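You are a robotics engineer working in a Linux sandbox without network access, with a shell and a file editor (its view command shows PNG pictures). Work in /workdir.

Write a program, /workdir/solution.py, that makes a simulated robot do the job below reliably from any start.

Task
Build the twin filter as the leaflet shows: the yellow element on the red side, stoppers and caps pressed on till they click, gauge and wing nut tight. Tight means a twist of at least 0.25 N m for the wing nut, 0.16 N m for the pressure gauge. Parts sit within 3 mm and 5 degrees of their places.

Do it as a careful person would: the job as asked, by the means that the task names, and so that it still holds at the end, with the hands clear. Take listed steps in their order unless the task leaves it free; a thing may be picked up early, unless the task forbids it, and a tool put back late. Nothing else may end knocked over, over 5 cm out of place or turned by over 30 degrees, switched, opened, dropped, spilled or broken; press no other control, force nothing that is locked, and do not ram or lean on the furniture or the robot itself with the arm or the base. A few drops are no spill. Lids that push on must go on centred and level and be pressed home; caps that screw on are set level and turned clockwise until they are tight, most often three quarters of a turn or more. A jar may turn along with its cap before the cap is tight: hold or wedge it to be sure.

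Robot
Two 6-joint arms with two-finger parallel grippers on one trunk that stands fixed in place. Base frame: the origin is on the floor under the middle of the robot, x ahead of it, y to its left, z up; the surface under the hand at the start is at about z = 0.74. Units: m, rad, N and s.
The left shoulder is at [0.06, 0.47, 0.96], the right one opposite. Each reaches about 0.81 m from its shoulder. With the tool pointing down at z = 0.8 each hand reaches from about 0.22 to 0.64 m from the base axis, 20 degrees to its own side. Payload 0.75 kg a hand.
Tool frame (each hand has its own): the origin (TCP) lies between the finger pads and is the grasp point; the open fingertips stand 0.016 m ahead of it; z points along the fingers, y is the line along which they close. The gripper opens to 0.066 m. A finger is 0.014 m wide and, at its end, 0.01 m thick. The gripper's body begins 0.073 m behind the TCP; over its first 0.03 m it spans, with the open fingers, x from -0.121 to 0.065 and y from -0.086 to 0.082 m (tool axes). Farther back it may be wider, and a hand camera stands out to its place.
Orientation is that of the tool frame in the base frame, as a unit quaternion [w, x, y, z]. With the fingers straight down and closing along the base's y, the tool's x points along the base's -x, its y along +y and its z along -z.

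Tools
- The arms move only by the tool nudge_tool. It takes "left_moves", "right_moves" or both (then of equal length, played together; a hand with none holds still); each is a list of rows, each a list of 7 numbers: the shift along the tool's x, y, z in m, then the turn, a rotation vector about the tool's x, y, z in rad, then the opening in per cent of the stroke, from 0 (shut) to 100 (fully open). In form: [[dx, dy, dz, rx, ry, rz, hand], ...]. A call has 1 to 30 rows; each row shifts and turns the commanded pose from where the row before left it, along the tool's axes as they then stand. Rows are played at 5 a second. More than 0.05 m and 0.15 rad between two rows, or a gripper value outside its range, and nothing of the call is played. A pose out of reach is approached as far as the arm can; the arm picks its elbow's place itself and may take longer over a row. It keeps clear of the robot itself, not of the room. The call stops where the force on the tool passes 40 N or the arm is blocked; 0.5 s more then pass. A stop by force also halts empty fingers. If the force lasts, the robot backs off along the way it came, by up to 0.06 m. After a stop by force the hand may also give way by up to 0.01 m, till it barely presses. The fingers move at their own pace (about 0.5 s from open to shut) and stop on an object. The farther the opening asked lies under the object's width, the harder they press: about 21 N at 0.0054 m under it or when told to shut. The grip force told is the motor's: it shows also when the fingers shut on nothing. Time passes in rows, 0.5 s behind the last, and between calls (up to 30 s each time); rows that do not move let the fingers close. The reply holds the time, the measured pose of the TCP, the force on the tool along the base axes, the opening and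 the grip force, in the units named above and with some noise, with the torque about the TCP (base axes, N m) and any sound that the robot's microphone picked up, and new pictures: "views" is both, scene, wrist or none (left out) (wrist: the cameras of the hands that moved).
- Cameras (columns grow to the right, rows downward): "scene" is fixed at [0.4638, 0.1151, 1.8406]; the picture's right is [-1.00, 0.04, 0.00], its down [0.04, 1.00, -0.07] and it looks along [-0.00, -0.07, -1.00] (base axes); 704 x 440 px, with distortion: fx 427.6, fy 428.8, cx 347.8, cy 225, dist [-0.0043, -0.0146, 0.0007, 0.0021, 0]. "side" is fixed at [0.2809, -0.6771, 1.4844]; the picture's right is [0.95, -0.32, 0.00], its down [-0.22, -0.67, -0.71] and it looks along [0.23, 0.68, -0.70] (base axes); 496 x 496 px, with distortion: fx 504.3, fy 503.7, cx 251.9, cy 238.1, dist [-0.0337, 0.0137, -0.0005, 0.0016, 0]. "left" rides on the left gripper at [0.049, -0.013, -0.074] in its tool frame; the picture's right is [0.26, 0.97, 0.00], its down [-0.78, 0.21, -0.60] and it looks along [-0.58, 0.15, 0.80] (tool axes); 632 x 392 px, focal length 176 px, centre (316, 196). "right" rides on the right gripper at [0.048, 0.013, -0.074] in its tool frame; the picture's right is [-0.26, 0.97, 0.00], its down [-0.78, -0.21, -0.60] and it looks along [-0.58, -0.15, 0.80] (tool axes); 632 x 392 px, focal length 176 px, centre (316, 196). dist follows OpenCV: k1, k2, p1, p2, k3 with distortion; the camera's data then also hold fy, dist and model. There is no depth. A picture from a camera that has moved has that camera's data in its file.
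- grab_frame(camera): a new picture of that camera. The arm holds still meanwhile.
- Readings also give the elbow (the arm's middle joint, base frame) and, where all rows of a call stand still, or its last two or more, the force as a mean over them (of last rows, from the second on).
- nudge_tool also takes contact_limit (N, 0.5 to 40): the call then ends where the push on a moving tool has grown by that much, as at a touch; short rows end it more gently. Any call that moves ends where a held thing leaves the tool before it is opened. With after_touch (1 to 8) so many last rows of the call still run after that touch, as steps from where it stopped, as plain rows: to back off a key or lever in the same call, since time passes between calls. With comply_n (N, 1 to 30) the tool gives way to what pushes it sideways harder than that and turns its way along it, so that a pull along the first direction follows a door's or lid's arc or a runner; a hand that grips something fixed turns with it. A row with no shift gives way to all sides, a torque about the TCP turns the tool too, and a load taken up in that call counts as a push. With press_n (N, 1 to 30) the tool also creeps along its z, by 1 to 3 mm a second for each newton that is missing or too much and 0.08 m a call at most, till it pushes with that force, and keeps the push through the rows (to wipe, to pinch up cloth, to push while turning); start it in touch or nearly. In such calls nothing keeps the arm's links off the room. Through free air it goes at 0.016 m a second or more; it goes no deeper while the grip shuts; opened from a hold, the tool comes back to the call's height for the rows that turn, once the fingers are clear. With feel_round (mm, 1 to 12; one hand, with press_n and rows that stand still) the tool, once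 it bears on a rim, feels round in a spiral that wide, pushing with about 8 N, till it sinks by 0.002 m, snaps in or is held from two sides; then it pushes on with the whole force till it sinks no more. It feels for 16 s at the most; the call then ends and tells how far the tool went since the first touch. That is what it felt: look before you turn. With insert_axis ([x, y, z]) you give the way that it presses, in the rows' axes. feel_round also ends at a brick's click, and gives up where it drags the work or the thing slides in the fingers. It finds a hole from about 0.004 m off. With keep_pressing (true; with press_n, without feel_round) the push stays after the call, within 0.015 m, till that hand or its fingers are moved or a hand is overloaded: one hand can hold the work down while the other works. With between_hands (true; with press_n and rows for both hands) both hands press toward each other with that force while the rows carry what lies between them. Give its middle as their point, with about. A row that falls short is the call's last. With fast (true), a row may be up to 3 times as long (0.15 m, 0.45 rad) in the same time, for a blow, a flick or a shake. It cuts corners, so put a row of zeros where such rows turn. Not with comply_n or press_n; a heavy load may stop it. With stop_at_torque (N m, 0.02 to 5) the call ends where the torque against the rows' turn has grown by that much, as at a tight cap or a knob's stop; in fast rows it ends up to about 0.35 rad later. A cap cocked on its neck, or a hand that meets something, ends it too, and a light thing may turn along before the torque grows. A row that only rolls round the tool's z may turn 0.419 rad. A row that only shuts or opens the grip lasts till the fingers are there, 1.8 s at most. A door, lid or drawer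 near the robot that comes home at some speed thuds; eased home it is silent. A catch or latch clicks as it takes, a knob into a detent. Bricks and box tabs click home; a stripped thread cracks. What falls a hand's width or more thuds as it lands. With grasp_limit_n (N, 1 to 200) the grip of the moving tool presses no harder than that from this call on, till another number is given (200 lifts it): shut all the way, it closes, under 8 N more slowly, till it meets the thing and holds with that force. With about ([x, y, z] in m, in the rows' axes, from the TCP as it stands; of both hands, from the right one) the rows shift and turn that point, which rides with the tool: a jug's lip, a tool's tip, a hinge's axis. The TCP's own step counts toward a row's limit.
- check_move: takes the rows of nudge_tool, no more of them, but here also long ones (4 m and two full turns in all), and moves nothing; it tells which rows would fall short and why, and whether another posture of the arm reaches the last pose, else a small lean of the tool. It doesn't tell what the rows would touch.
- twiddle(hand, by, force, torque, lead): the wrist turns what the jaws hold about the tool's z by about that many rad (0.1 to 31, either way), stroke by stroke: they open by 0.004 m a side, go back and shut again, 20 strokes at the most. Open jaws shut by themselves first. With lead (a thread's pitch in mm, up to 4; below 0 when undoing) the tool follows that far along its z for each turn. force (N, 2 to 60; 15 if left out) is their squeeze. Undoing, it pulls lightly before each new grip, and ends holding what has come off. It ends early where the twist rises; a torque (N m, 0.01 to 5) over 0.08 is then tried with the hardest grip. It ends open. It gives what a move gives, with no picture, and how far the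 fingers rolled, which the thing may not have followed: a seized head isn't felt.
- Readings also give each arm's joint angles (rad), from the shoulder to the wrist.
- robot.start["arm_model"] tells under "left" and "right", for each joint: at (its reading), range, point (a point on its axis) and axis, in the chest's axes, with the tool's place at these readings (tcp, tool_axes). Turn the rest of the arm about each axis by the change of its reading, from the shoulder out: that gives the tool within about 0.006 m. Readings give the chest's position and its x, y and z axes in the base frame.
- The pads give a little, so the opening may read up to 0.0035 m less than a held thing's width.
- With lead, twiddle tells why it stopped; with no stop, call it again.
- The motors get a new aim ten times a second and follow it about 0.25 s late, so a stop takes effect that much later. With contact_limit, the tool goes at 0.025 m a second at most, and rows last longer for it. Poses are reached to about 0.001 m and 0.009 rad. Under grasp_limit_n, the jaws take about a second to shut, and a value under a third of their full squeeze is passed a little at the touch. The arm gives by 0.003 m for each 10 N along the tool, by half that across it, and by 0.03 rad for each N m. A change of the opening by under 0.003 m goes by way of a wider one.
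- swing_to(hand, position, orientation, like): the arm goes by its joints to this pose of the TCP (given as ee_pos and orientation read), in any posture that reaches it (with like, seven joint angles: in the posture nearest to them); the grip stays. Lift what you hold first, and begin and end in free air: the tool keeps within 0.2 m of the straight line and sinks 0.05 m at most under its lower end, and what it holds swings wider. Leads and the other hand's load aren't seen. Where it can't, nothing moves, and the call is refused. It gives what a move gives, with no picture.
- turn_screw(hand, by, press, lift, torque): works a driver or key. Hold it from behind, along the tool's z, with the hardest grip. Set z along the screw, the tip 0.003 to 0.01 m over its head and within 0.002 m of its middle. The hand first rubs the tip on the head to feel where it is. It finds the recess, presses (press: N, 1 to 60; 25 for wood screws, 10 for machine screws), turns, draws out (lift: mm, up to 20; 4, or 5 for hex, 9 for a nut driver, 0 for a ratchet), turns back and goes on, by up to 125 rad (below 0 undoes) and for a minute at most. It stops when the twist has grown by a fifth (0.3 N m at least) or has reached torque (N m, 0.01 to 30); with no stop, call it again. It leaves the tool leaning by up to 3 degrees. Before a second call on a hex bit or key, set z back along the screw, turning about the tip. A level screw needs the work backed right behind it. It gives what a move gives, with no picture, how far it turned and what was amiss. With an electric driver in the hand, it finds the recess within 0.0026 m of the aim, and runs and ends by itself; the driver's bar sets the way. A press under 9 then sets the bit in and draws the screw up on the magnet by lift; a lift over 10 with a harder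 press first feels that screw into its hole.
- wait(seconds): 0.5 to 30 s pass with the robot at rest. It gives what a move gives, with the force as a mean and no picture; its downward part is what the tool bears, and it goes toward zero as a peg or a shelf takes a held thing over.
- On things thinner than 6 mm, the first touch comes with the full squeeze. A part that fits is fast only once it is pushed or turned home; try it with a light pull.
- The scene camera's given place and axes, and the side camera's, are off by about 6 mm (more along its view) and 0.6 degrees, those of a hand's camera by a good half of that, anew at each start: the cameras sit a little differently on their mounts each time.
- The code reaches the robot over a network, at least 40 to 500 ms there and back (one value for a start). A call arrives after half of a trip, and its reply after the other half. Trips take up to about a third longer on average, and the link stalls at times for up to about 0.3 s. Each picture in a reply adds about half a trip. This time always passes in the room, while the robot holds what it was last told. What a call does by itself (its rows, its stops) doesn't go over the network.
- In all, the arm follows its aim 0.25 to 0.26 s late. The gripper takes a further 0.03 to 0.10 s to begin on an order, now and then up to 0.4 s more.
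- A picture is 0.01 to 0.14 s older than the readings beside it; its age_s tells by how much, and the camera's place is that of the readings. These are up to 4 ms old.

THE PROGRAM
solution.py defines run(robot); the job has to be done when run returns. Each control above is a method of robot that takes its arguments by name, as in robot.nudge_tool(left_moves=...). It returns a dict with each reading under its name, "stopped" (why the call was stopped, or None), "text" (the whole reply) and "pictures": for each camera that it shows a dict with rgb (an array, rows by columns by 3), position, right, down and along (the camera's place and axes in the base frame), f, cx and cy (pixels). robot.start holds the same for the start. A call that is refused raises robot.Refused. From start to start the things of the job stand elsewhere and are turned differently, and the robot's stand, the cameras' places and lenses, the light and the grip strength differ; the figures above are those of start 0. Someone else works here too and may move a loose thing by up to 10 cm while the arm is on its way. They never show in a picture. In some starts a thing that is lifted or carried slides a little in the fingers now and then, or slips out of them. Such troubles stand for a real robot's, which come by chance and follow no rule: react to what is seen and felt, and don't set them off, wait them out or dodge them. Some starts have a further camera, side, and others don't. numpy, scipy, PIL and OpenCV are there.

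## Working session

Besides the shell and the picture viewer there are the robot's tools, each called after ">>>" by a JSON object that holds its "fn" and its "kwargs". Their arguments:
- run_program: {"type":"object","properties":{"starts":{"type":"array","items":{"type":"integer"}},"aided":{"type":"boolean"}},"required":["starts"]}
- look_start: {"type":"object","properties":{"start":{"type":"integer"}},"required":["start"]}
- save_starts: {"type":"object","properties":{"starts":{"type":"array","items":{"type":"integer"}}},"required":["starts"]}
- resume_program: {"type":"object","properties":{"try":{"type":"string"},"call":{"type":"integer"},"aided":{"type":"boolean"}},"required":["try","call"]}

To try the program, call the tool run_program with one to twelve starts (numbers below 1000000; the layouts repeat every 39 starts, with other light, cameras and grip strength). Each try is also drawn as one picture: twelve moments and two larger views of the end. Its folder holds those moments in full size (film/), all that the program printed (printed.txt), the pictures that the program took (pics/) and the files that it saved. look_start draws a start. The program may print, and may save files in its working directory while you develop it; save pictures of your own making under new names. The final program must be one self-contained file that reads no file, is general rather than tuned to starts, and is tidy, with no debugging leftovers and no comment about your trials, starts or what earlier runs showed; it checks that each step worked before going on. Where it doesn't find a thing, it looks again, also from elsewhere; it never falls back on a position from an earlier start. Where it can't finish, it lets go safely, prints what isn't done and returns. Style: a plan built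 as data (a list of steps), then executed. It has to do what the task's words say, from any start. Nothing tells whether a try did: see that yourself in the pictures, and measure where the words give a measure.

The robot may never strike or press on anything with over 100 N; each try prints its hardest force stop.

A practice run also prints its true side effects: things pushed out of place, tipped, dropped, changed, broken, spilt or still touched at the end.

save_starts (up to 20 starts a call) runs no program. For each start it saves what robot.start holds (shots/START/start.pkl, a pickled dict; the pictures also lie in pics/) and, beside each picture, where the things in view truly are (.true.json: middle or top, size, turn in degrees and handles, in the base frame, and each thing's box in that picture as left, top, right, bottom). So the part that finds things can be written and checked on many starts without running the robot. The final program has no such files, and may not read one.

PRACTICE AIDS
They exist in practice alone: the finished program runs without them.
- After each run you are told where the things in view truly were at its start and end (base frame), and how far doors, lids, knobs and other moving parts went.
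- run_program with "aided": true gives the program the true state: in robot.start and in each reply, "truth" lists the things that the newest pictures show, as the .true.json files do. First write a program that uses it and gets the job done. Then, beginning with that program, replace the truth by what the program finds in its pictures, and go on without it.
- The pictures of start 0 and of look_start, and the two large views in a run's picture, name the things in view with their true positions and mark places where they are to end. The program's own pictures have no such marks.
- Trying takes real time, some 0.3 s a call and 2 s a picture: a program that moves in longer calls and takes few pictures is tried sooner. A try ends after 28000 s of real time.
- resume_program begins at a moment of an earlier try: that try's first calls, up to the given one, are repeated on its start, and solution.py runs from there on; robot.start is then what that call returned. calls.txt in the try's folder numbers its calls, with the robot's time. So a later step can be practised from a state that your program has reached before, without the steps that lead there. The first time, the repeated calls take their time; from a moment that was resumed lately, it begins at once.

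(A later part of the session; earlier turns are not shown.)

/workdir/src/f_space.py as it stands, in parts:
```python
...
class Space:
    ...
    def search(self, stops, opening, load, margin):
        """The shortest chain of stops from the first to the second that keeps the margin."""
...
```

>>> {"fn": "run_program", "kwargs": {"starts": [0,1,2,3,4,5,6,7], "aided": true}}

```text
start 0: the program ran to its end; ended at 601 s after 331 calls; force stops 0; side effects: fu base is still touched; picture: runs/011_start0/film.png
truly, at the start (base frame, m): filter base middle [0.44, 0.045, 0.832], turned 24.0 degrees; seal ring middle [0.4, 0.274, 0.751], turned 178.0 degrees; yellow filter element middle [0.432, 0.443, 0.777], turned -164.0 degrees; polished tube middle [0.648, 0.132, 0.797], turned 59.0 degrees; tube lid middle [0.659, -0.245, 0.755], turned 40.0 degrees; seal ring middle [0.509, 0.43, 0.742], turned 31.0 degrees; white filter element middle [0.646, 0.209, 0.777], turned 20.0 degrees; polished tube middle [0.689, -0.059, 0.797], turned 3.0 degrees; tube lid middle [0.495, -0.376, 0.755], turned -132.0 degrees; blue yoke middle [0.545, -0.133, 0.757], turned -156.0 degrees; green stopper middle [0.674, 0.27, 0.753], turned -19.0 degrees; red port cap middle [0.638, 0.054, 0.749], turned -73.0 degrees; green stopper middle [0.572, 0.276, 0.753], turned -131.0 degrees; blue port cap middle [0.578, -0.214, 0.749], turned -107.0 degrees; wing nut middle [0.414, -0.139, 0.762], turned -2.0 degrees; pressure gauge middle [0.331, -0.17, 0.757], turned -129.0 degrees
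truly, at the end (base frame, m): filter base middle [0.433, 0.051, 0.832], turned 18.0 degrees; seal ring middle [0.4, 0.274, 0.751], turned 178.0 degrees; yellow filter element middle [0.432, 0.443, 0.777], turned -164.0 degrees; polished tube middle [0.648, 0.132, 0.797], turned 59.0 degrees; tube lid middle [0.659, -0.245, 0.755], turned 40.0 degrees; seal ring middle [0.509, 0.43, 0.742], turned 31.0 degrees; white filter element middle [0.646, 0.209, 0.777], turned 20.0 degrees; polished tube middle [0.689, -0.059, 0.797], turned 3.0 degrees; tube lid middle [0.495, -0.376, 0.755], turned -132.0 degrees; blue yoke middle [0.545, -0.133, 0.757], turned -156.0 degrees; green stopper middle [0.674, 0.27, 0.753], turned -19.0 degrees; red port cap middle [0.638, 0.054, 0.749], turned -73.0 degrees; green stopper middle [0.572, 0.276, 0.753], turned -131.0 degrees; blue port cap middle [0.578, -0.214, 0.749], turned -107.0 degrees; wing nut middle [0.414, -0.139, 0.762], turned -2.0 degrees; pressure gauge middle [0.444, 0.017, 0.792], turned 167.0 degrees

start 1: the program ran to its end; ended at 657 s after 309 calls; force stops 0; side effects: none; picture: runs/011_start1/film.png
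truly, at the start (base frame, m): filter base middle [0.37, 0.15, 0.832], turned -90.0 degrees; seal ring middle [0.576, 0.319, 0.742], turned 23.0 degrees; yellow filter element middle [0.431, 0.479, 0.777], turned 93.0 degrees; polished tube middle [0.509, 0.135, 0.797], turned 49.0 degrees; tube lid middle [0.557, -0.1, 0.755], turned -103.0 degrees; seal ring middle [0.238, 0.186, 0.742], turned -170.0 degrees; white filter element middle [0.433, 0.359, 0.777], turned -31.0 degrees; polished tube middle [0.254, 0.26, 0.797], turned 178.0 degrees; tube lid middle [0.593, -0.202, 0.755], turned 126.0 degrees; blue yoke middle [0.41, -0.283, 0.751], turned 78.0 degrees; green stopper middle [0.381, 0.543, 0.753], turned -102.0 degrees; red port cap middle [0.492, 0.24, 0.749], turned -20.0 degrees; green stopper middle [0.245, 0.339, 0.762], turned 65.0 degrees; blue port cap middle [0.564, -0.03, 0.749], turned 103.0 degrees; wing nut middle [0.309, -0.123, 0.762], turned -134.0 degrees; pressure gauge middle [0.536, 0.049, 0.757], turned -71.0 degrees
truly, at the end (base frame, m): filter base middle [0.342, 0.155, 0.832], turned -102.0 degrees; seal ring middle [0.576, 0.319, 0.742], turned 23.0 degrees; yellow filter element middle [0.431, 0.479, 0.777], turned 93.0 degrees; polished tube middle [0.509, 0.135, 0.797], turned 49.0 degrees; tube lid middle [0.557, -0.1, 0.755], turned -103.0 degrees; seal ring middle [0.238, 0.186, 0.742], turned -170.0 degrees; white filter element middle [0.433, 0.359, 0.777], turned -31.0 degrees; polished tube middle [0.254, 0.26, 0.797], turned 178.0 degrees; tube lid middle [0.593, -0.202, 0.755], turned 126.0 degrees; blue yoke middle [0.41, -0.283, 0.751], turned 78.0 degrees; green stopper middle [0.381, 0.543, 0.753],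 turned -102.0 degrees; red port cap middle [0.492, 0.24, 0.749], turned -20.0 degrees; green stopper middle [0.245, 0.339, 0.762], turned 65.0 degrees; blue port cap middle [0.564, -0.03, 0.749], turned 103.0 degrees; wing nut middle [0.309, -0.123, 0.762], turned -134.0 degrees; pressure gauge middle [0.307, 0.163, 0.792], turned -11.0 degrees

start 2: the program ran to its end; ended at 636 s after 313 calls; force stops 0; side effects: none; picture: runs/011_start2/film.png
truly, at the start (base frame, m): filter base middle [0.369, 0.02, 0.832], turned -89.0 degrees; seal ring middle [0.5, 0.03, 0.742], turned -148.0 degrees; yellow filter element middle [0.483, 0.292, 0.777], turned 46.0 degrees; polished tube middle [0.451, 0.202, 0.797], turned 46.0 degrees; tube lid middle [0.533, -0.192, 0.755], turned -20.0 degrees; seal ring middle [0.227, 0.047, 0.742], turned 39.0 degrees; white filter element middle [0.5, 0.115, 0.777], turned 98.0 degrees; polished tube middle [0.468, -0.317, 0.797], turned 153.0 degrees; tube lid middle [0.536, -0.418, 0.755], turned 95.0 degrees; blue yoke middle [0.33, -0.206, 0.765], turned -175.0 degrees; green stopper middle [0.212, 0.196, 0.754], turned -118.0 degrees; red port cap middle [0.598, -0.016, 0.749], turned 157.0 degrees; green stopper middle [0.595, 0.161, 0.753], turned 37.0 degrees; blue port cap middle [0.545, -0.337, 0.749], turned 179.0 degrees; wing nut middle [0.226, -0.299, 0.753], turned -59.0 degrees; pressure gauge middle [0.253, -0.082, 0.757], turned -24.0 degrees
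truly, at the end (base frame, m): filter base middle [0.364, 0.02, 0.832], turned -93.0 degrees; seal ring middle [0.5, 0.03, 0.742], turned -148.0 degrees; yellow filter element middle [0.483, 0.292, 0.777], turned 46.0 degrees; polished tube middle [0.451, 0.202, 0.797], turned 46.0 degrees; tube lid middle [0.533, -0.192, 0.755], turned -20.0 degrees; seal ring middle [0.227, 0.047, 0.742], turned 39.0 degrees; white filter element middle [0.5, 0.115, 0.777], turned 98.0 degrees; polished tube middle [0.468, -0.317, 0.797], turned 153.0 degrees; tube lid middle [0.536, -0.418, 0.755], turned 95.0 degrees; blue yoke middle [0.33, -0.206, 0.765], turned -175.0 degrees; green stopper middle [0.212, 0.196, 0.754], turned -118.0 degrees; red port cap middle [0.598, -0.016, 0.749], turned 157.0 degrees; green stopper middle [0.595, 0.161, 0.753], turned 37.0 degrees; blue port cap middle [0.545, -0.337, 0.749], turned 179.0 degrees; wing nut middle [0.226, -0.299, 0.753], turned -59.0 degrees; pressure gauge middle [0.328, 0.022, 0.792], turned 161.0 degrees

start 3: the program ran to its end; ended at 645 s after 326 calls; force stops 0; side effects: none; picture: runs/011_start3/film.png
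truly, at the start (base frame, m): filter base middle [0.47, -0.05, 0.832], turned -90.0 degrees; seal ring middle [0.452, 0.331, 0.742], turned -91.0 degrees; yellow filter element middle [0.358, -0.036, 0.777], turned -119.0 degrees; polished tube middle [0.642, 0.246, 0.797], turned 69.0 degrees; tube lid middle [0.545, -0.316, 0.755], turned 77.0 degrees; seal ring middle [0.645, 0.119, 0.742], turned 116.0 degrees; white filter element middle [0.549, 0.322, 0.777], turned -102.0 degrees; polished tube middle [0.687, -0.024, 0.797], turned 87.0 degrees; tube lid middle [0.629, -0.21, 0.755], turned 22.0 degrees; blue yoke middle [0.528, -0.451, 0.751], turned 169.0 degrees; green stopper middle [0.446, 0.217, 0.762], turned 96.0 degrees; red port cap middle [0.523, -0.416, 0.749], turned 74.0 degrees; green stopper middle [0.324, -0.104, 0.753], turned -152.0 degrees; blue port cap middle [0.701, -0.226, 0.749], turned 133.0 degrees; wing nut middle [0.408, -0.409, 0.762], turned 70.0 degrees; pressure gauge middle [0.327, -0.446, 0.757], turned -98.0 degrees
truly, at the end (base frame, m): filter base middle [0.465, -0.056, 0.832], turned -89.0 degrees; seal ring middle [0.452, 0.331, 0.742], turned -91.0 degrees; yellow filter element middle [0.358, -0.036, 0.777], turned -119.0 degrees; polished tube middle [0.642, 0.246, 0.797], turned 69.0 degrees; tube lid middle [0.545, -0.316, 0.755], turned 77.0 degrees; seal ring middle [0.645, 0.119, 0.742], turned 116.0 degrees; white filter element middle [0.549, 0.322, 0.777], turned -102.0 degrees; polished tube middle [0.687, -0.024, 0.797], turned 87.0 degrees; tube lid middle [0.629, -0.21, 0.755], turned 22.0 degrees; blue yoke middle [0.528, -0.451, 0.751], turned 169.0 degrees; green stopper middle [0.446, 0.217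, 0.762], turned 96.0 degrees; red port cap middle [0.523, -0.416, 0.749], turned 74.0 degrees; green stopper middle [0.324, -0.104, 0.753], turned -152.0 degrees; blue port cap middle [0.701, -0.226, 0.749], turned 133.0 degrees; wing nut middle [0.408, -0.409, 0.762], turned 70.0 degrees; pressure gauge middle [0.429, -0.057, 0.792], turned 107.0 degrees
screw in the pressure gauge the right arm was stopped: stopped in row 5 (right hand): the held thing left the tool; the commanded pose is now the measured one

start 4: the program ran to its end; ended at 794 s after 416 calls; force stops 0; side effects: none; picture: runs/011_start4/film.png
truly, at the start (base frame, m): filter base middle [0.325, -0.054, 0.832], turned 63.0 degrees; seal ring middle [0.555, 0.166, 0.742], turned -106.0 degrees; yellow filter element middle [0.545, 0.322, 0.777], turned -175.0 degrees; polished tube middle [0.519, 0.08, 0.797], turned 101.0 degrees; tube lid middle [0.446, -0.266, 0.755], turned 146.0 degrees; seal ring middle [0.424, 0.228, 0.747], turned -89.0 degrees; white filter element middle [0.461, 0.317, 0.777], turned -87.0 degrees; polished tube middle [0.507, -0.004, 0.797], turned -119.0 degrees; tube lid middle [0.453, -0.443, 0.755], turned -60.0 degrees; blue yoke middle [0.36, -0.354, 0.76], turned -177.0 degrees; green stopper middle [0.276, 0.324, 0.753], turned -148.0 degrees; red port cap middle [0.623, -0.285, 0.749], turned 98.0 degrees; green stopper middle [0.303, 0.22, 0.763], turned -57.0 degrees; blue port cap middle [0.516, -0.193, 0.749], turned -124.0 degrees; wing nut middle [0.247, -0.375, 0.762], turned -173.0 degrees; pressure gauge middle [0.505, -0.356, 0.757], turned 70.0 degrees
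truly, at the end (base frame, m): filter base middle [0.326, -0.061, 0.832], turned 61.0 degrees; seal ring middle [0.555, 0.166, 0.742], turned -106.0 degrees; yellow filter element middle [0.545, 0.322, 0.777], turned -175.0 degrees; polished tube middle [0.519, 0.08, 0.797], turned 101.0 degrees; tube lid middle [0.446, -0.266, 0.755], turned 146.0 degrees; seal ring middle [0.424, 0.228, 0.747], turned -89.0 degrees; white filter element middle [0.461, 0.317, 0.777], turned -87.0 degrees; polished tube middle [0.507, -0.004, 0.797], turned -119.0 degrees; tube lid middle [0.453, -0.443, 0.755], turned -60.0 degrees; blue yoke middle [0.36, -0.354, 0.76], turned -177.0 degrees; green stopper middle [0.276, 0.324, 0.753], turned -148.0 degrees; red port cap middle [0.623, -0.285, 0.749], turned 98.0 degrees; green stopper middle [0.303, 0.22, 0.763], turned -57.0 degrees; blue port cap middle [0.516, -0.193, 0.749], turned -124.0 degrees; wing nut middle [0.247, -0.375, 0.762], turned -173.0 degrees; pressure gauge middle [0.357, -0.078, 0.792], turned 47.0 degrees

start 5: the program ran to its end; ended at 692 s after 338 calls; force stops 0; side effects: none; picture: runs/011_start5/film.png
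truly, at the start (base frame, m): filter base middle [0.43, -0.016, 0.832], turned -6.0 degrees; seal ring middle [0.279, 0.391, 0.748], turned 46.0 degrees; yellow filter element middle [0.49, 0.229, 0.777], turned 128.0 degrees; polished tube middle [0.586, 0.123, 0.797], turned 149.0 degrees; tube lid middle [0.513, -0.146, 0.755], turned 11.0 degrees; seal ring middle [0.382, 0.203, 0.748], turned 17.0 degrees; white filter element middle [0.254, 0.04, 0.777], turned 44.0 degrees; polished tube middle [0.472, -0.227, 0.797], turned -96.0 degrees; tube lid middle [0.631, -0.263, 0.755], turned -77.0 degrees; blue yoke middle [0.231, -0.307, 0.746], turned 88.0 degrees; green stopper middle [0.575, 0.306, 0.753], turned -126.0 degrees; red port cap middle [0.585, -0.139, 0.749], turned -51.0 degrees; green stopper middle [0.443, 0.377, 0.753], turned 31.0 degrees; blue port cap middle [0.642, -0.186, 0.749], turned -145.0 degrees; wing nut middle [0.372, -0.352, 0.753], turned -121.0 degrees; pressure gauge middle [0.361, -0.145, 0.766], turned 116.0 degrees
truly, at the end (base frame, m): filter base middle [0.425, -0.034, 0.832], turned -11.0 degrees; seal ring middle [0.279, 0.391, 0.748], turned 46.0 degrees; yellow filter element middle [0.49, 0.229, 0.777], turned 128.0 degrees; polished tube middle [0.586, 0.123, 0.797], turned 149.0 degrees; tube lid middle [0.514, -0.146, 0.755], turned 11.0 degrees; seal ring middle [0.382, 0.203, 0.748], turned 17.0 degrees; white filter element middle [0.254, 0.04, 0.777], turned 44.0 degrees; polished tube middle [0.472, -0.227, 0.797], turned -96.0 degrees; tube lid middle [0.631, -0.263, 0.755], turned -77.0 degrees; blue yoke middle [0.231, -0.307, 0.746], turned 88.0 degrees; green stopper middle [0.575, 0.306, 0.753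], turned -126.0 degrees; red port cap middle [0.585, -0.139, 0.749], turned -51.0 degrees; green stopper middle [0.443, 0.377, 0.753], turned 31.0 degrees; blue port cap middle [0.642, -0.186, 0.749], turned -145.0 degrees; wing nut middle [0.372, -0.352, 0.753], turned -121.0 degrees; pressure gauge middle [0.419, -0.069, 0.792], turned -10.0 degrees

start 6: the program ran to its end; ended at 316 s after 136 calls; force stops 0; side effects: none; picture: runs/011_start6/film.png
truly, at the start (base frame, m): filter base middle [0.403, 0.019, 0.832], turned -83.0 degrees; seal ring middle [0.447, 0.374, 0.742], turned -47.0 degrees; yellow filter element middle [0.598, 0.162, 0.777], turned 96.0 degrees; polished tube middle [0.553, 0.087, 0.797], turned -160.0 degrees; tube lid middle [0.608, -0.18, 0.755], turned 81.0 degrees; seal ring middle [0.326, 0.391, 0.742], turned -28.0 degrees; white filter element middle [0.613, 0.24, 0.777], turned -119.0 degrees; polished tube middle [0.585, -0.087, 0.797], turned -106.0 degrees; tube lid middle [0.532, -0.233, 0.755], turned -97.0 degrees; blue yoke middle [0.625, -0.332, 0.746], turned -26.0 degrees; green stopper middle [0.461, 0.233, 0.753], turned 96.0 degrees; red port cap middle [0.519, -0.095, 0.749], turned -65.0 degrees; green stopper middle [0.273, -0.083, 0.753], turned 166.0 degrees; blue port cap middle [0.532, -0.167, 0.749], turned -122.0 degrees; wing nut middle [0.393, -0.249, 0.762], turned -115.0 degrees; pressure gauge middle [0.328, -0.39, 0.757], turned 72.0 degrees
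truly, at the end (base frame, m): filter base middle [0.403, 0.02, 0.832], turned -83.0 degrees; seal ring middle [0.447, 0.374, 0.742], turned -47.0 degrees; yellow filter element middle [0.598, 0.162, 0.777], turned 96.0 degrees; polished tube middle [0.553, 0.087, 0.797], turned -160.0 degrees; tube lid middle [0.608, -0.18, 0.755], turned 81.0 degrees; seal ring middle [0.326, 0.391, 0.742], turned -28.0 degrees; white filter element middle [0.613, 0.24, 0.777], turned -119.0 degrees; polished tube middle [0.585, -0.087, 0.797], turned -106.0 degrees; tube lid middle [0.532, -0.233, 0.755], turned -97.0 degrees; blue yoke middle [0.625, -0.332, 0.746], turned -26.0 degrees; green stopper middle [0.461, 0.233, 0.753], turned 96.0 degrees; red port cap middle [0.519, -0.095, 0.749], turned -65.0 degrees; green stopper middle [0.273, -0.083, 0.753], turned 166.0 degrees; blue port cap middle [0.532, -0.167, 0.749], turned -122.0 degrees; wing nut middle [0.393, -0.249, 0.762], turned -115.0 degrees; pressure gauge middle [0.287, 0.046, 0.755], turned -153.0 degrees
screw in the pressure gauge the pressure gauge is not where it was
screw in the pressure gauge the jaws did not close on the pressure gauge

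start 7: the program ran to its end; ended at 635 s after 276 calls; force stops 0; side effects: none; picture: runs/011_start7/film.png
truly, at the start (base frame, m): filter base middle [0.401, -0.085, 0.832], turned -90.0 degrees; seal ring middle [0.548, -0.016, 0.742], turned 67.0 degrees; yellow filter element middle [0.526, -0.121, 0.777], turned 135.0 degrees; polished tube middle [0.58, 0.129, 0.797], turned 84.0 degrees; tube lid middle [0.542, -0.368, 0.755], turned -93.0 degrees; seal ring middle [0.636, -0.072, 0.742], turned -147.0 degrees; white filter element middle [0.452, 0.317, 0.777], turned 149.0 degrees; polished tube middle [0.535, -0.218, 0.797], turned 123.0 degrees; tube lid middle [0.711, -0.403, 0.755], turned -154.0 degrees; blue yoke middle [0.4, -0.261, 0.755], turned -13.0 degrees; green stopper middle [0.506, 0.211, 0.753], turned -153.0 degrees; red port cap middle [0.486, 0.067, 0.749], turned -2.0 degrees; green stopper middle [0.359, 0.171, 0.762], turned -33.0 degrees; blue port cap middle [0.543, -0.475, 0.749], turned 108.0 degrees; wing nut middle [0.397, -0.369, 0.762], turned -121.0 degrees; pressure gauge middle [0.286, -0.366, 0.757], turned -141.0 degrees
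truly, at the end (base frame, m): filter base middle [0.401, -0.087, 0.832], turned -90.0 degrees; seal ring middle [0.548, -0.016, 0.742], turned 67.0 degrees; yellow filter element middle [0.526, -0.121, 0.777], turned 135.0 degrees; polished tube middle [0.58, 0.129, 0.797], turned 84.0 degrees; tube lid middle [0.542, -0.368, 0.755], turned -93.0 degrees; seal ring middle [0.636, -0.072, 0.742], turned -147.0 degrees; white filter element middle [0.452, 0.317, 0.777], turned 149.0 degrees; polished tube middle [0.535, -0.218, 0.797], turned 123.0 degrees; tube lid middle [0.711, -0.403, 0.755], turned -154.0 degrees; blue yoke middle [0.4, -0.261, 0.755], turned -13.0 degrees; green stopper middle [0.506, 0.211, 0.753], turned -153.0 degrees; red port cap middle [0.486, 0.067, 0.749], turned -2.0 degrees; green stopper middle [0.359, 0.171, 0.762], turned -33.0 degrees; blue port cap middle [0.543, -0.475, 0.749], turned 108.0 degrees; wing nut middle [0.397, -0.369, 0.762], turned -121.0 degrees; pressure gauge middle [0.365, -0.087, 0.792], turned 44.0 degrees
```

```bash
cd /workdir; cat > tmp/sc.py <<'E'
import sys,re
for run in sys.argv[2:]:
    rows=[];tot=0;last=0;print('==',run)
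    for l in open(f'/workdir/runs/{run}/log.txt'):
        m=re.search(r'turn (\d+) behind (\S+) tq (\S+) q5 (\S+) at \[(.*?)\] lag \[(.*?)\] true \[(.*?)\] tilt (\S+) yaw (\S+) base \[(.*?)\] (\S+)',l)
        if m: rows.append(f"{m[1]:>3} b{m[2]:>5} tq{m[3]:>6} h{m[5].split()[2]:>5} xy {' '.join(m[5].split()[:2])} lag {' '.join(m[6].split())} yaw {m[9]} B {m[10]} {m[11]}")
        elif re.search('stroke|part 0|TEXT|total',l): rows.append(l.strip()[:110])
    print('\n'.join(rows[-int(sys.argv[1]):]))
E
python3 tmp/sc.py 26 011_start0 011_start2 011_start7; for k in 0 1 2 3 4 5 7; do grep -E "part 0" runs/011_start$k/log.txt | sed -e 's/.* h //' -e 's/ total /@/' | tr '\n' ' '; echo; done
```

```text
== 011_start0
 70 b -0.2 tq  0.11 h  0.3 xy -1. -1.9 lag 1 9 10 8 -5 3 yaw -89.0 B 0.433, 0.047 19.0
 80 b -0.4 tq  0.05 h  0.2 xy -0.9 -1.8 lag 3 10 7 6 -1 4 yaw -99.0 B 0.433, 0.047 19.0
 90 b -0.4 tq  0.15 h  0.5 xy -0.5 -1.9 lag 6 9 13 3 -6 14 yaw -109.0 B 0.433, 0.047 19.0
[295 548s]   part 0.67 [-0.04  1.31  1.28  0.03  0.01 -0.  ] h 1.8 total 990
[300 554s]   stroke 90 lean 30 right
 10 b  0.3 tq  0.16 h  1.9 xy -0.1 -1. lag -6 5 22 5 -10 -24 yaw -119.0 B 0.433, 0.048 19.0
 20 b  0.3 tq  0.14 h  1.5 xy -0.1 -0.5 lag -3 9 8 -5 5 -7 yaw -129.0 B 0.433, 0.048 19.0
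 30 b  0.9 tq  0.15 h  2.1 xy -0.1 -0.7 lag -2 7 17 1 -7 1 yaw -139.0 B 0.433, 0.048 19.0
 40 b  0.5 tq  0.06 h  1.9 xy 0.1 -0.8 lag -2 5 19 12 -8 -9 yaw -149.0 B 0.433, 0.048 19.0
 50 b  0.5 tq  0.03 h  2.4 xy 0.3 -0.5 lag 0 8 11 2 3 6 yaw -159.0 B 0.433, 0.048 19.0
 60 b  0.2 tq  0.13 h  1.2 xy -0.7 -0.9 lag -1 10 4 13 9 -3 yaw -169.0 B 0.432, 0.047 19.0
 70 b  0.2 tq  0.32 h  1.6 xy -0.3 -1.3 lag 0 10 5 16 6 2 yaw -179.0 B 0.432, 0.047 19.0
 80 b  0.2 tq  0.39 h  1.8 xy -0.3 -0.4 lag 0 8 8 18 3 5 yaw 171.0 B 0.432, 0.047 19.0
 90 b  0.7 tq  0.68 h  1.8 xy -1.3 0.1 lag 0 8 12 12 -4 25 yaw 168.0 B 0.432, 0.047 19.0
[314 577s]   part 0.66 [-0.2   1.22 -0.33  0.03 -0.   -0.  ] h 1.5 total 1080
[318 582s]   stroke 90 lean 30 right
 10 b  2.5 tq  0.63 h  1.1 xy 0.1 -1.8 lag -3 2 24 -1 -16 25 yaw 167.0 B 0.433, 0.049 18.0
 20 b  2.6 tq  0.76 h   2. xy 0.5 -0.8 lag -2 4 21 -6 -11 35 yaw 167.0 B 0.433, 0.049 18.0
 30 b  2.0 tq  0.57 h  1.7 xy 0.4 -1.1 lag -1 6 14 -1 -3 26 yaw 167.0 B 0.433, 0.049 18.0
 40 b  2.0 tq  0.61 h   0. xy -1.1 -1.7 lag 1 4 14 -4 -8 32 yaw 167.0 B 0.433, 0.049 18.0
 50 b  1.9 tq  0.58 h  0.2 xy -0.8 -1.9 lag 2 4 15 -5 -8 40 yaw 167.0 B 0.433, 0.049 18.0
 60 b  1.0 tq  0.45 h  0.2 xy -1. -1.9 lag 1 5 13 1 -5 25 yaw 167.0 B 0.433, 0.049 18.0
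 70 b  1.0 tq  0.65 h   1. xy 0.4 -1.2 lag 1 3 18 6 -6 30 yaw 167.0 B 0.433, 0.049 18.0
 80 b  0.1 tq  0.47 h -0.2 xy -0.7 -1.8 lag 1 2 17 10 -9 16 yaw 167.0 B 0.433, 0.049 18.0
 90 b  1.1 tq  0.69 h -0.4 xy -0.4 -1.3 lag 4 2 17 8 -5 39 yaw 167.0 B 0.433, 0.049 18.0
[329 598s]   total 1170
== 011_start2
 70 b -0.4 tq  0.11 h  0.2 xy -0.8 -0.6 lag 4 6 13 13 -5 2 yaw -71.0 B 0.368, 0.02 -89.0
 80 b -0.2 tq  0.13 h  0.4 xy -1.5 -0.9 lag 4 10 6 11 3 3 yaw -81.0 B 0.368, 0.02 -89.0
 90 b -0.3 tq  0.12 h -0.2 xy -1.8 -0.6 lag 4 5 13 12 -2 0 yaw -92.0 B 0.368, 0.02 -89.0
100 b -0.7 tq  0.10 h  0.2 xy -2.4 -0.8 lag 4 1 22 8 -8 -6 yaw -102.0 B 0.368, 0.02 -89.0
[279 581s]   part 0.76 [-0.04  0.05  2.18  0.    0.05  0.01] h 2.4 total 980
[283 587s]   stroke 95 lean 20 right
 10 b  0.4 tq  0.10 h  2.2 xy 0.2 0.4 lag 3 9 1 10 13 12 yaw -112.0 B 0.368, 0.02 -89.0
 20 b  0.1 tq  0.08 h  2.3 xy -0.3 -0.2 lag 5 7 8 3 4 15 yaw -123.0 B 0.368, 0.02 -89.0
 30 b -0.1 tq  0.10 h  2.1 xy -0.2 0.2 lag 5 8 5 9 8 8 yaw -133.0 B 0.368, 0.02 -89.0
 40 b -0.0 tq  0.09 h  2.5 xy -0.8 -0.1 lag 6 8 8 6 5 12 yaw -143.0 B 0.368, 0.02 -89.0
 50 b -0.3 tq  0.11 h   2. xy -0.4 -0.3 lag 7 7 8 6 3 8 yaw -153.0 B 0.368, 0.02 -89.0
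 60 b -0.7 tq  0.11 h  2.1 xy -0.4 -0.5 lag 6 7 9 9 -1 -1 yaw -164.0 B 0.368, 0.02 -89.0
 70 b -0.2 tq  0.22 h  2.5 xy -0.8 -0.5 lag 7 12 1 7 7 7 yaw -173.0 B 0.368, 0.02 -89.0
 80 b  0.3 tq  0.28 h   2. xy -0.6 -0.4 lag 5 14 -5 11 10 10 yaw 177.0 B 0.368, 0.02 -89.0
 90 b  0.4 tq  0.38 h  1.8 xy -0.7 -0.3 lag 6 13 -4 9 8 11 yaw 167.0 B 0.368, 0.02 -89.0
[297 611s]   part 0.75 [-0.01  0.05  0.27  0.    0.05  0.  ] h 2.0 total 1070
[301 617s]   stroke 95 lean 20 right
 10 b  0.8 tq  0.49 h  1.9 xy 0.9 -0.7 lag 3 10 3 5 6 24 yaw 164.0 B 0.368, 0.02 -89.0
 20 b  2.3 tq  0.67 h  1.6 xy 0.2 -1.4 lag 2 8 7 5 2 51 yaw 164.0 B 0.368, 0.02 -89.0
 30 b  2.6 tq  0.94 h  1.5 xy -0.8 -2.3 lag -1 9 3 11 7 52 yaw 162.0 B 0.366, 0.02 -91.0
 40 b  1.7 tq  0.63 h  2.1 xy -1.9 -1. lag 3 11 2 11 13 36 yaw 162.0 B 0.366, 0.02 -91.0
 50 b  3.0 tq  1.10 h  1.5 xy -1.7 -2.5 lag -1 8 7 14 4 58 yaw 162.0 B 0.366, 0.02 -91.0
 60 b  1.6 tq  0.57 h  1.6 xy -5.1 -6.6 lag -6 8 10 6 4 28 yaw 161.0 B 0.364, 0.02 -93.0
 70 b  3.0 tq  0.84 h   1. xy -5.6 -7. lag -7 14 -4 7 18 46 yaw 161.0 B 0.364, 0.02 -93.0
 80 b  2.4 tq  0.53 h  0.4 xy -7.1 -7.7 lag -8 6 10 4 9 37 yaw 161.0 B 0.364, 0.02 -93.0
[311 633s]   total 1150
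== 011_start7
120 b -0.6 tq  0.14 h   3. xy 0.1 -1.6 lag 7 24 -6 15 1 -2 yaw -148.0 B 0.399, -0.087 -90.0
[237 555s]   part 0.76 [ 0.71  0.47 -0.75 -0.03  0.07  0.  ] h 2.2 total 910
[241 561s]   stroke 130 lean 30 right
 10 b -0.0 tq  0.12 h  2.2 xy 0.1 -0.5 lag 3 16 10 11 11 17 yaw -157.0 B 0.399, -0.087 -89.0
 20 b  0.2 tq  0.21 h   2. xy 0. -0.1 lag 7 16 10 15 13 26 yaw -167.0 B 0.399, -0.087 -89.0
 30 b -0.3 tq  0.24 h  2.7 xy -0.2 -0.1 lag 8 18 13 17 7 25 yaw -178.0 B 0.399, -0.087 -89.0
 40 b -0.4 tq  0.23 h  2.1 xy -0.3 -1.3 lag 10 19 11 16 7 28 yaw 172.0 B 0.399, -0.087 -89.0
 50 b -1.1 tq  0.18 h  1.8 xy 0. -1.2 lag 12 18 13 19 1 18 yaw 161.0 B 0.399, -0.087 -89.0
 60 b -1.4 tq  0.24 h   2. xy -0.1 -0.7 lag 15 20 12 22 2 13 yaw 150.0 B 0.399, -0.087 -89.0
 70 b -1.8 tq  0.20 h  2.1 xy -0.3 -0.7 lag 17 21 11 20 0 7 yaw 140.0 B 0.399, -0.087 -89.0
 80 b -1.8 tq  0.17 h  1.9 xy -0.2 -0.9 lag 17 22 8 23 -1 2 yaw 130.0 B 0.399, -0.087 -89.0
 90 b -1.5 tq  0.19 h   2. xy -0.8 -1.1 lag 14 27 -2 28 6 -5 yaw 120.0 B 0.399, -0.087 -89.0
100 b -1.9 tq  0.15 h  2.2 xy -0.6 -0.7 lag 15 22 5 23 -6 -9 yaw 110.0 B 0.399, -0.087 -89.0
110 b -1.6 tq  0.16 h  1.4 xy -0.2 -0.3 lag 13 22 0 24 -5 -10 yaw 100.0 B 0.399, -0.087 -89.0
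120 b -1.1 tq  0.14 h  1.8 xy -0.8 -0.8 lag 10 22 -1 20 -6 -6 yaw 90.0 B 0.399, -0.087 -89.0
130 b -0.6 tq  0.14 h  1.9 xy -0.8 -0.8 lag 8 25 -8 16 -3 -2 yaw 81.0 B 0.399, -0.087 -89.0
[261 608s]   part 0.81 [ 0.14  0.    0.17  0.05 -0.05  0.01] h 2.1 total 1040
[265 614s]   stroke 125 lean 20 right
 10 b -0.1 tq  0.13 h  1.2 xy 0.3 -0.5 lag 3 15 13 3 7 13 yaw 70.0 B 0.401, -0.087 -90.0
 20 b  0.5 tq  0.21 h  0.8 xy 0.2 -0.7 lag 3 16 10 10 11 23 yaw 61.0 B 0.401, -0.087 -90.0
 30 b  1.0 tq  0.34 h  0.7 xy 0.5 -0.5 lag 5 19 3 20 18 28 yaw 51.0 B 0.401, -0.087 -90.0
 40 b  2.0 tq  0.89 h   1. xy -0.3 -1.3 lag 5 19 4 19 15 49 yaw 44.0 B 0.401, -0.087 -90.0
 50 b  1.8 tq  0.71 h  0.7 xy -1. -4.2 lag 0 22 -1 20 14 43 yaw 44.0 B 0.401, -0.087 -90.0
 60 b  2.4 tq  1.01 h  0.1 xy -0.6 -4.1 lag 3 19 4 18 6 60 yaw 44.0 B 0.401, -0.087 -90.0
 70 b  0.9 tq  0.65 h -0.2 xy -4.3 -7.2 lag -4 16 11 13 1 29 yaw 44.0 B 0.401, -0.087 -90.0
[274 631s]   total 1110
5.1@80 4.8@170 4.5@260 4.2@350 3.8@440 3.4@530 3.2@630 2.8@720 2.4@810 2.1@900 1.8@990 1.5@1080 
5.1@130 5.2@170 4.8@220 4.6@260 4.4@370 4.0@480 3.7@600 3.1@720 2.8@840 2.3@960 1.9@1060 
4.6@90 5.2@140 4.9@240 4.6@340 4.3@430 4.0@520 3.7@610 3.4@700 3.0@790 2.7@880 2.4@980 2.0@1070 
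5.0@100 4.8@140 4.5@200 4.2@240 4.8@290 4.4@380 4.2@470 3.5@580 3.4@680 2.6@790 2.5@890 1.8@1000 2.0@1100 
5.1@160 5.2@160 4.7@310 4.1@460 4.0@460 3.5@610 3.6@610 3.5@610 3.5@610 3.6@610 3.6@610 3.6@610 3.6@620 3.1@780 2.3@940 2.4@940 2.5@940 2.0@1050 1.8@1050 2.0@1050 1.9@1050 2.1@1050 
4.8@80 5.3@140 4.1@240 4.7@280 3.7@370 4.4@410 3.2@510 3.8@550 2.9@590 2.3@760 2.4@930 1.7@950 1.1@1120 
5.0@120 4.6@280 4.0@430 3.7@550 3.2@670 3.0@790 2.2@910 2.1@1040 
```

```bash
cd /workdir; python3 tmp/sc.py 14 011_start3; tail -5 runs/011_start3/log.txt | cut -c1-250; echo; grep -v "cal score" runs/011_start6/log.txt | cut -c1-210 | sed -e 's/ base \[.*//' | tail -n 62 | grep -vE "  (held|base|grasp) "; for k in 1 5; do grep stroke -A1 runs/011_start$k/log.txt | grep -o "base \[.*" | tr '\n' ' '; echo; done
```

```text
== 011_start3
 40 b -0.6 tq  0.19 h  1.5 xy -0.1 -2.6 lag 8 20 9 13 13 18 yaw 131.0 B 0.464, -0.055 -89.0
 50 b -0.8 tq  0.40 h  1.8 xy -0. -2.7 lag 9 23 5 22 12 12 yaw 121.0 B 0.464, -0.055 -89.0
 60 b -0.6 tq  0.50 h  2.1 xy -0.5 -3.2 lag 11 24 8 19 7 24 yaw 111.0 B 0.464, -0.055 -89.0
 70 b -0.1 tq  0.70 h  0.7 xy -0.2 -3.1 lag 11 21 8 27 5 28 yaw 106.0 B 0.464, -0.055 -89.0
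 80 b -0.4 tq  0.47 h  0.6 xy -2.4 -5.7 lag 9 25 2 23 7 16 yaw 106.0 B 0.464, -0.055 -89.0
 90 b  0.7 tq  0.65 h -1.1 xy -3.1 -6.9 lag 6 18 8 25 -1 32 yaw 106.0 B 0.464, -0.055 -89.0
100 b  0.4 tq  0.44 h -1.1 xy -5.6 -7.4 lag 4 23 -1 19 6 16 yaw 106.0 B 0.464, -0.055 -89.0
[317 632s]   part 0.75 [ 0.01  0.06  3.08 -0.02 -0.04 -0.  ] h 2.0 total 1100
[321 637s]   stroke 110 lean 20 right
 10 b  0.9 tq  0.60 h  1.9 xy 0.7 -2.1 lag 0 18 10 14 7 23 yaw 106.0 B 0.464, -0.055 -89.0
 20 b  0.6 tq  0.38 h  0.7 xy 0.7 -5.8 lag 1 20 6 -2 3 32 yaw 106.0 B 0.464, -0.055 -89.0
 30 b -0.1 tq  0.28 h -0.3 xy 0.7 -9.6 lag -4 20 3 3 -5 16 yaw 106.0 B 0.464, -0.055 -89.0
 40 b -0.5 tq  0.09 h -0.1 xy -1.8 -12.4 lag -8 20 6 1 -10 8 yaw 106.0 B 0.464, -0.055 -89.0
[326 645s] TEXT ['stopped in row 5 (right hand): the held thing left the tool; the commanded pose is now the m
[323 640s]     turn 20 behind 0.6 tq 0.38 q5 0.78 at [ 0.7 -5.8  0.7  1.4] lag [ 1 20  6 -2  3 32] true [ 0.4 -0.   2.2] tilt 0 yaw 106.0 base [0.464, -0.055] -89.0
[324 642s]     turn 30 behind -0.1 tq 0.28 q5 0.87 at [ 0.7 -9.6 -0.3  1.9] lag [-4 20  3  3 -5 16] true [ 0.4 -0.   2.2] tilt 0 yaw 106.0 base [0.464, -0.055] -89.0
[325 643s]     turn 40 behind -0.5 tq 0.09 q5 0.96 at [ -1.8 -12.4  -0.1   2.2] lag [ -8  20   6   1 -10   8] true [ 0.4 -0.   2.2] tilt 0 yaw 106.0 base [0.464, -0.055] -89.0
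[326 645s] TEXT ['stopped in row 5 (right hand): the held thing left the tool; the commanded pose is now the measured one']
[326 645s] TROUBLE the right arm was stopped: stopped in row 5 (right hand): the held thing left the tool; the commanded pose is now the measured one

[58 177s] STEP screw in the pressure gauge right 3.4
[60 182s]   sight 0.01 124 False [ 0.49 -1.1  -0.    0.01  0.   -0.  ]
[60 182s] TROUBLE the pressure gauge is not where it was
[65 193s] STEP screw in the pressure gauge right 3.5
[67 198s]   sight 0.70 145 False [  0.79  -0.72 -17.05  -1.13   1.09  -0.01]
[69 200s]   sight 0.67 122 False [ 0.11 -0.04 -0.43  0.22 -0.35  0.02]
[73 206s]   at grasp 0 [ 1.   -0.74  0.16 -0.06 -0.19 -0.18]
[75 209s]   gripped 38.6 force 33.0
[80 223s]     hover at [ 2.7  2.5 20.1  0.3] lag [ 2  0  0 -1  2  2] true [ 2.9  2.4 37.2] tilt 179 yaw 78.0
[82 226s]     hover at [ 1.2  1.6 16.2  0.3] lag [ 0  1  0  4 -1 -2] true [ 1.8  1.5 33.2] tilt 179 yaw 78.0
[84 228s]     hover at [-0.7  0.8 13.9  0.1] lag [ 2 -1  3 -2 -2  0] true [-0.3  0.8 31.2] tilt 179 yaw 77.0
[86 231s]     hover at [-1.6 -0.3 13.7  0.2] lag [-2 -1  5  1 -1 -3] true [-1.4 -0.1 30.2] tilt 179 yaw 77.0
[88 233s]     hover at [ 0.2 -0.5 13.6  0.2] lag [-2  2  0  3 -3 -3] true [ 0.6 -0.3 30.2] tilt 179 yaw 77.0
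[89 235s]     to 9 at [ 0.5 -0.7  8.8  0.2] lag [ 0  0  0 -4 -3  4] true [ 0.6 -0.3 26.2] tilt 179 yaw 77.0
[90 236s]     to 6 at [0.9 0.1 5.3 0.3] lag [ 2 -1  1 -5 -3  5] true [ 0.6 -0.3 22.2] tilt 179 yaw 77.0
[91 237s]     to 3 at [0.7 0.  2.  0.3] lag [ 2 -2  2 -7 -3  4] true [ 0.6 -0.3 20.2] tilt 179 yaw 77.0
[92 239s]     to 1 at [ 0.4 -0.8  0.4  0.4] lag [ 1 -2  2 -7 -5  7] true [ 0.6 -0.3 17.2] tilt 179 yaw 77.0
[92 239s]   stroke 85 lean 20 right
[93 240s]     turn 10 behind -0.5 tq 0.05 q5 0.80 at [ 2.6 -5.9 -7.   1.3] lag [-2  1 -1  2 -1 -4] true [ 2.  -5.5 10.2] tilt 178 yaw 67.0
[94 242s]     turn 20 behind -0.3 tq 0.08 q5 0.87 at [ 2.3 -5.8 -6.3  1.2] lag [-1  4 -6  2  6  0] true [ 2.9 -5.7 10.2] tilt 178 yaw 57.0
[95 243s]     turn 30 behind -0.4 tq 0.04 q5 0.96 at [ 2.6 -6.1 -7.2  1.3] lag [ 0  5 -9  4  7 -1] true [ 2.9 -5.7 10.2] tilt 178 yaw 47.0
[96 245s]     turn 40 behind -0.4 tq 0.03 q5 1.06 at [ 1.7 -6.4 -7.7  1.4] lag [-1  1 -3  4  1 -1] true [ 1.8 -6.5 10.2] tilt 178 yaw 37.0
[97 246s]     turn 50 behind -0.4 tq 0.07 q5 1.17 at [ 0.  -6.7 -6.6  1.6] lag [-1 -1  7  1 -6  2] true [-0.3 -7.3 10.2] tilt 178 yaw 27.0
[98 248s]     turn 60 behind -0.3 tq 0.07 q5 1.28 at [-1.  -6.9 -6.4  1.6] lag [ 0  4 -3  0  5  0] true [ 0.7 -7.4 10.2] tilt 178 yaw 17.0
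[99 249s]     turn 70 behind -0.2 tq 0.08 q5 1.40 at [-0.9 -7.8 -7.4  1.6] lag [-2  3 -5  1  3 -2] true [-0.3 -7.3 10.2] tilt 178 yaw 7.0
[100 251s]     turn 80 behind -0.1 tq 0.08 q5 1.54 at [-1.5 -8.9 -6.6  1.6] lag [-4  4 -4  1 -2 -3] true [-0.5 -9.3 10.2] tilt 177 yaw -3.0
[102 254s]   next right 40 run 75 lean -20
[105 260s]   part 0.11 [-0.36  0.21  0.51 -0.05 -0.06  0.  ] h -6.1 total 80
[108 265s]   at grasp 1.5 [ 0.41  0.83  0.79  0.07 -0.02  0.25]
[110 267s]   gripped 38.0 force 33.5
[110 267s]   stroke 80 lean 20 right
[111 269s]     turn 10 behind -0.3 tq 0.07 q5 0.83 at [ 1.5 -2.4 -6.8  0.9] lag [ 3 10  6 -2 -5  9] true [ 4.4 -9.9  9.2] tilt 180 yaw -14.0
[112 270s]     turn 20 behind -0.6 tq 0.07 q5 0.91 at [ 2.  -2.3 -6.9  0.8] lag [ 3 13 -1  6  0  1] true [  2.3 -10.6   9.2] tilt 180 yaw -24.0
[113 272s]     turn 30 behind -0.6 tq 0.06 q5 1.01 at [ 1.  -3.3 -7.   1.1] lag [  2   9   8   2 -10   3] true [  0.2 -11.4  10.2] tilt 180 yaw -34.0
[114 274s]     turn 40 behind -0.4 tq 0.03 q5 1.12 at [-1.5 -4.  -6.5  1.2] lag [  0   5  18   2 -14   8] true [ -2.9 -12.   10.2] tilt 179 yaw -44.0
[115 275s]     turn 50 behind 0.0 tq 0.13 q5 1.20 at [-2.6 -4.9 -6.9  1.3] lag [ 0 14 -2  3  7  5] true [ -4.9 -11.8  10.2] tilt 180 yaw -53.0
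[116 277s]     turn 60 behind 0.1 tq 0.04 q5 1.33 at [-3.2 -6.6 -7.   1.4] lag [-3 10  5  2 -4  7] true [ -7.1 -13.5  10.2] tilt 179 yaw -63.0
[117 278s]     turn 70 behind 0.5 tq 0.07 q5 1.46 at [-4.1 -7.4 -6.7  1.7] lag [-3 11  6 -1 -6 12] true [ -8.9 -12.3  10.2] tilt 179 yaw -73.0
[118 280s]     turn 80 behind 0.5 tq 0.08 q5 1.59 at [-4.8 -7.2 -7.   1.7] lag [-3 16 -5 -3  3  6] true [ -9.9 -12.1  10.2] tilt 179 yaw -83.0
[120 283s]   next right 40 run 90 lean -20
[123 290s]   part 0.09 [ 0.92  0.2  -3.39 -0.04  0.16 -0.  ] h -10.3 total 160
[127 295s]   at grasp 3 [ 0.99  0.9   0.72  0.29 -0.13 -0.07]
[129 298s]   gripped 0.0 force 25.8
[130 300s] TROUBLE the jaws did not close on the pressure gauge
base [0.37, 0.15] -90.0 base [0.366, 0.15] -91.0 base [0.366, 0.15] -91.0 base [0.365, 0.151] -91.0 base [0.365, 0.151] -91.0 base [0.366, 0.15] -91.0 base [0.365, 0.151] -91.0 base [0.364, 0.151] -91.0 base [0.361, 0.151] -93.0 base [0.359, 0.151] -93.0 base [0.357, 0.151] -93.0 base [0.355, 0.152] -94.0 
base [0.43, -0.015] -6.0 base [0.43, -0.017] -6.0 base [0.429, -0.019] -7.0 base [0.426, -0.025] -8.0 base [0.426, -0.027] -8.0 base [0.426, -0.028] -8.0 base [0.426, -0.028] -8.0 base [0.425, -0.031] -9.0 base [0.424, -0.032] -9.0 base [0.424, -0.032] -9.0 base [0.424, -0.033] -10.0 base [0.424, -0.032] -10.0 base [0.425, -0.032] -10.0 base [0.425, -0.032] -11.0 
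```

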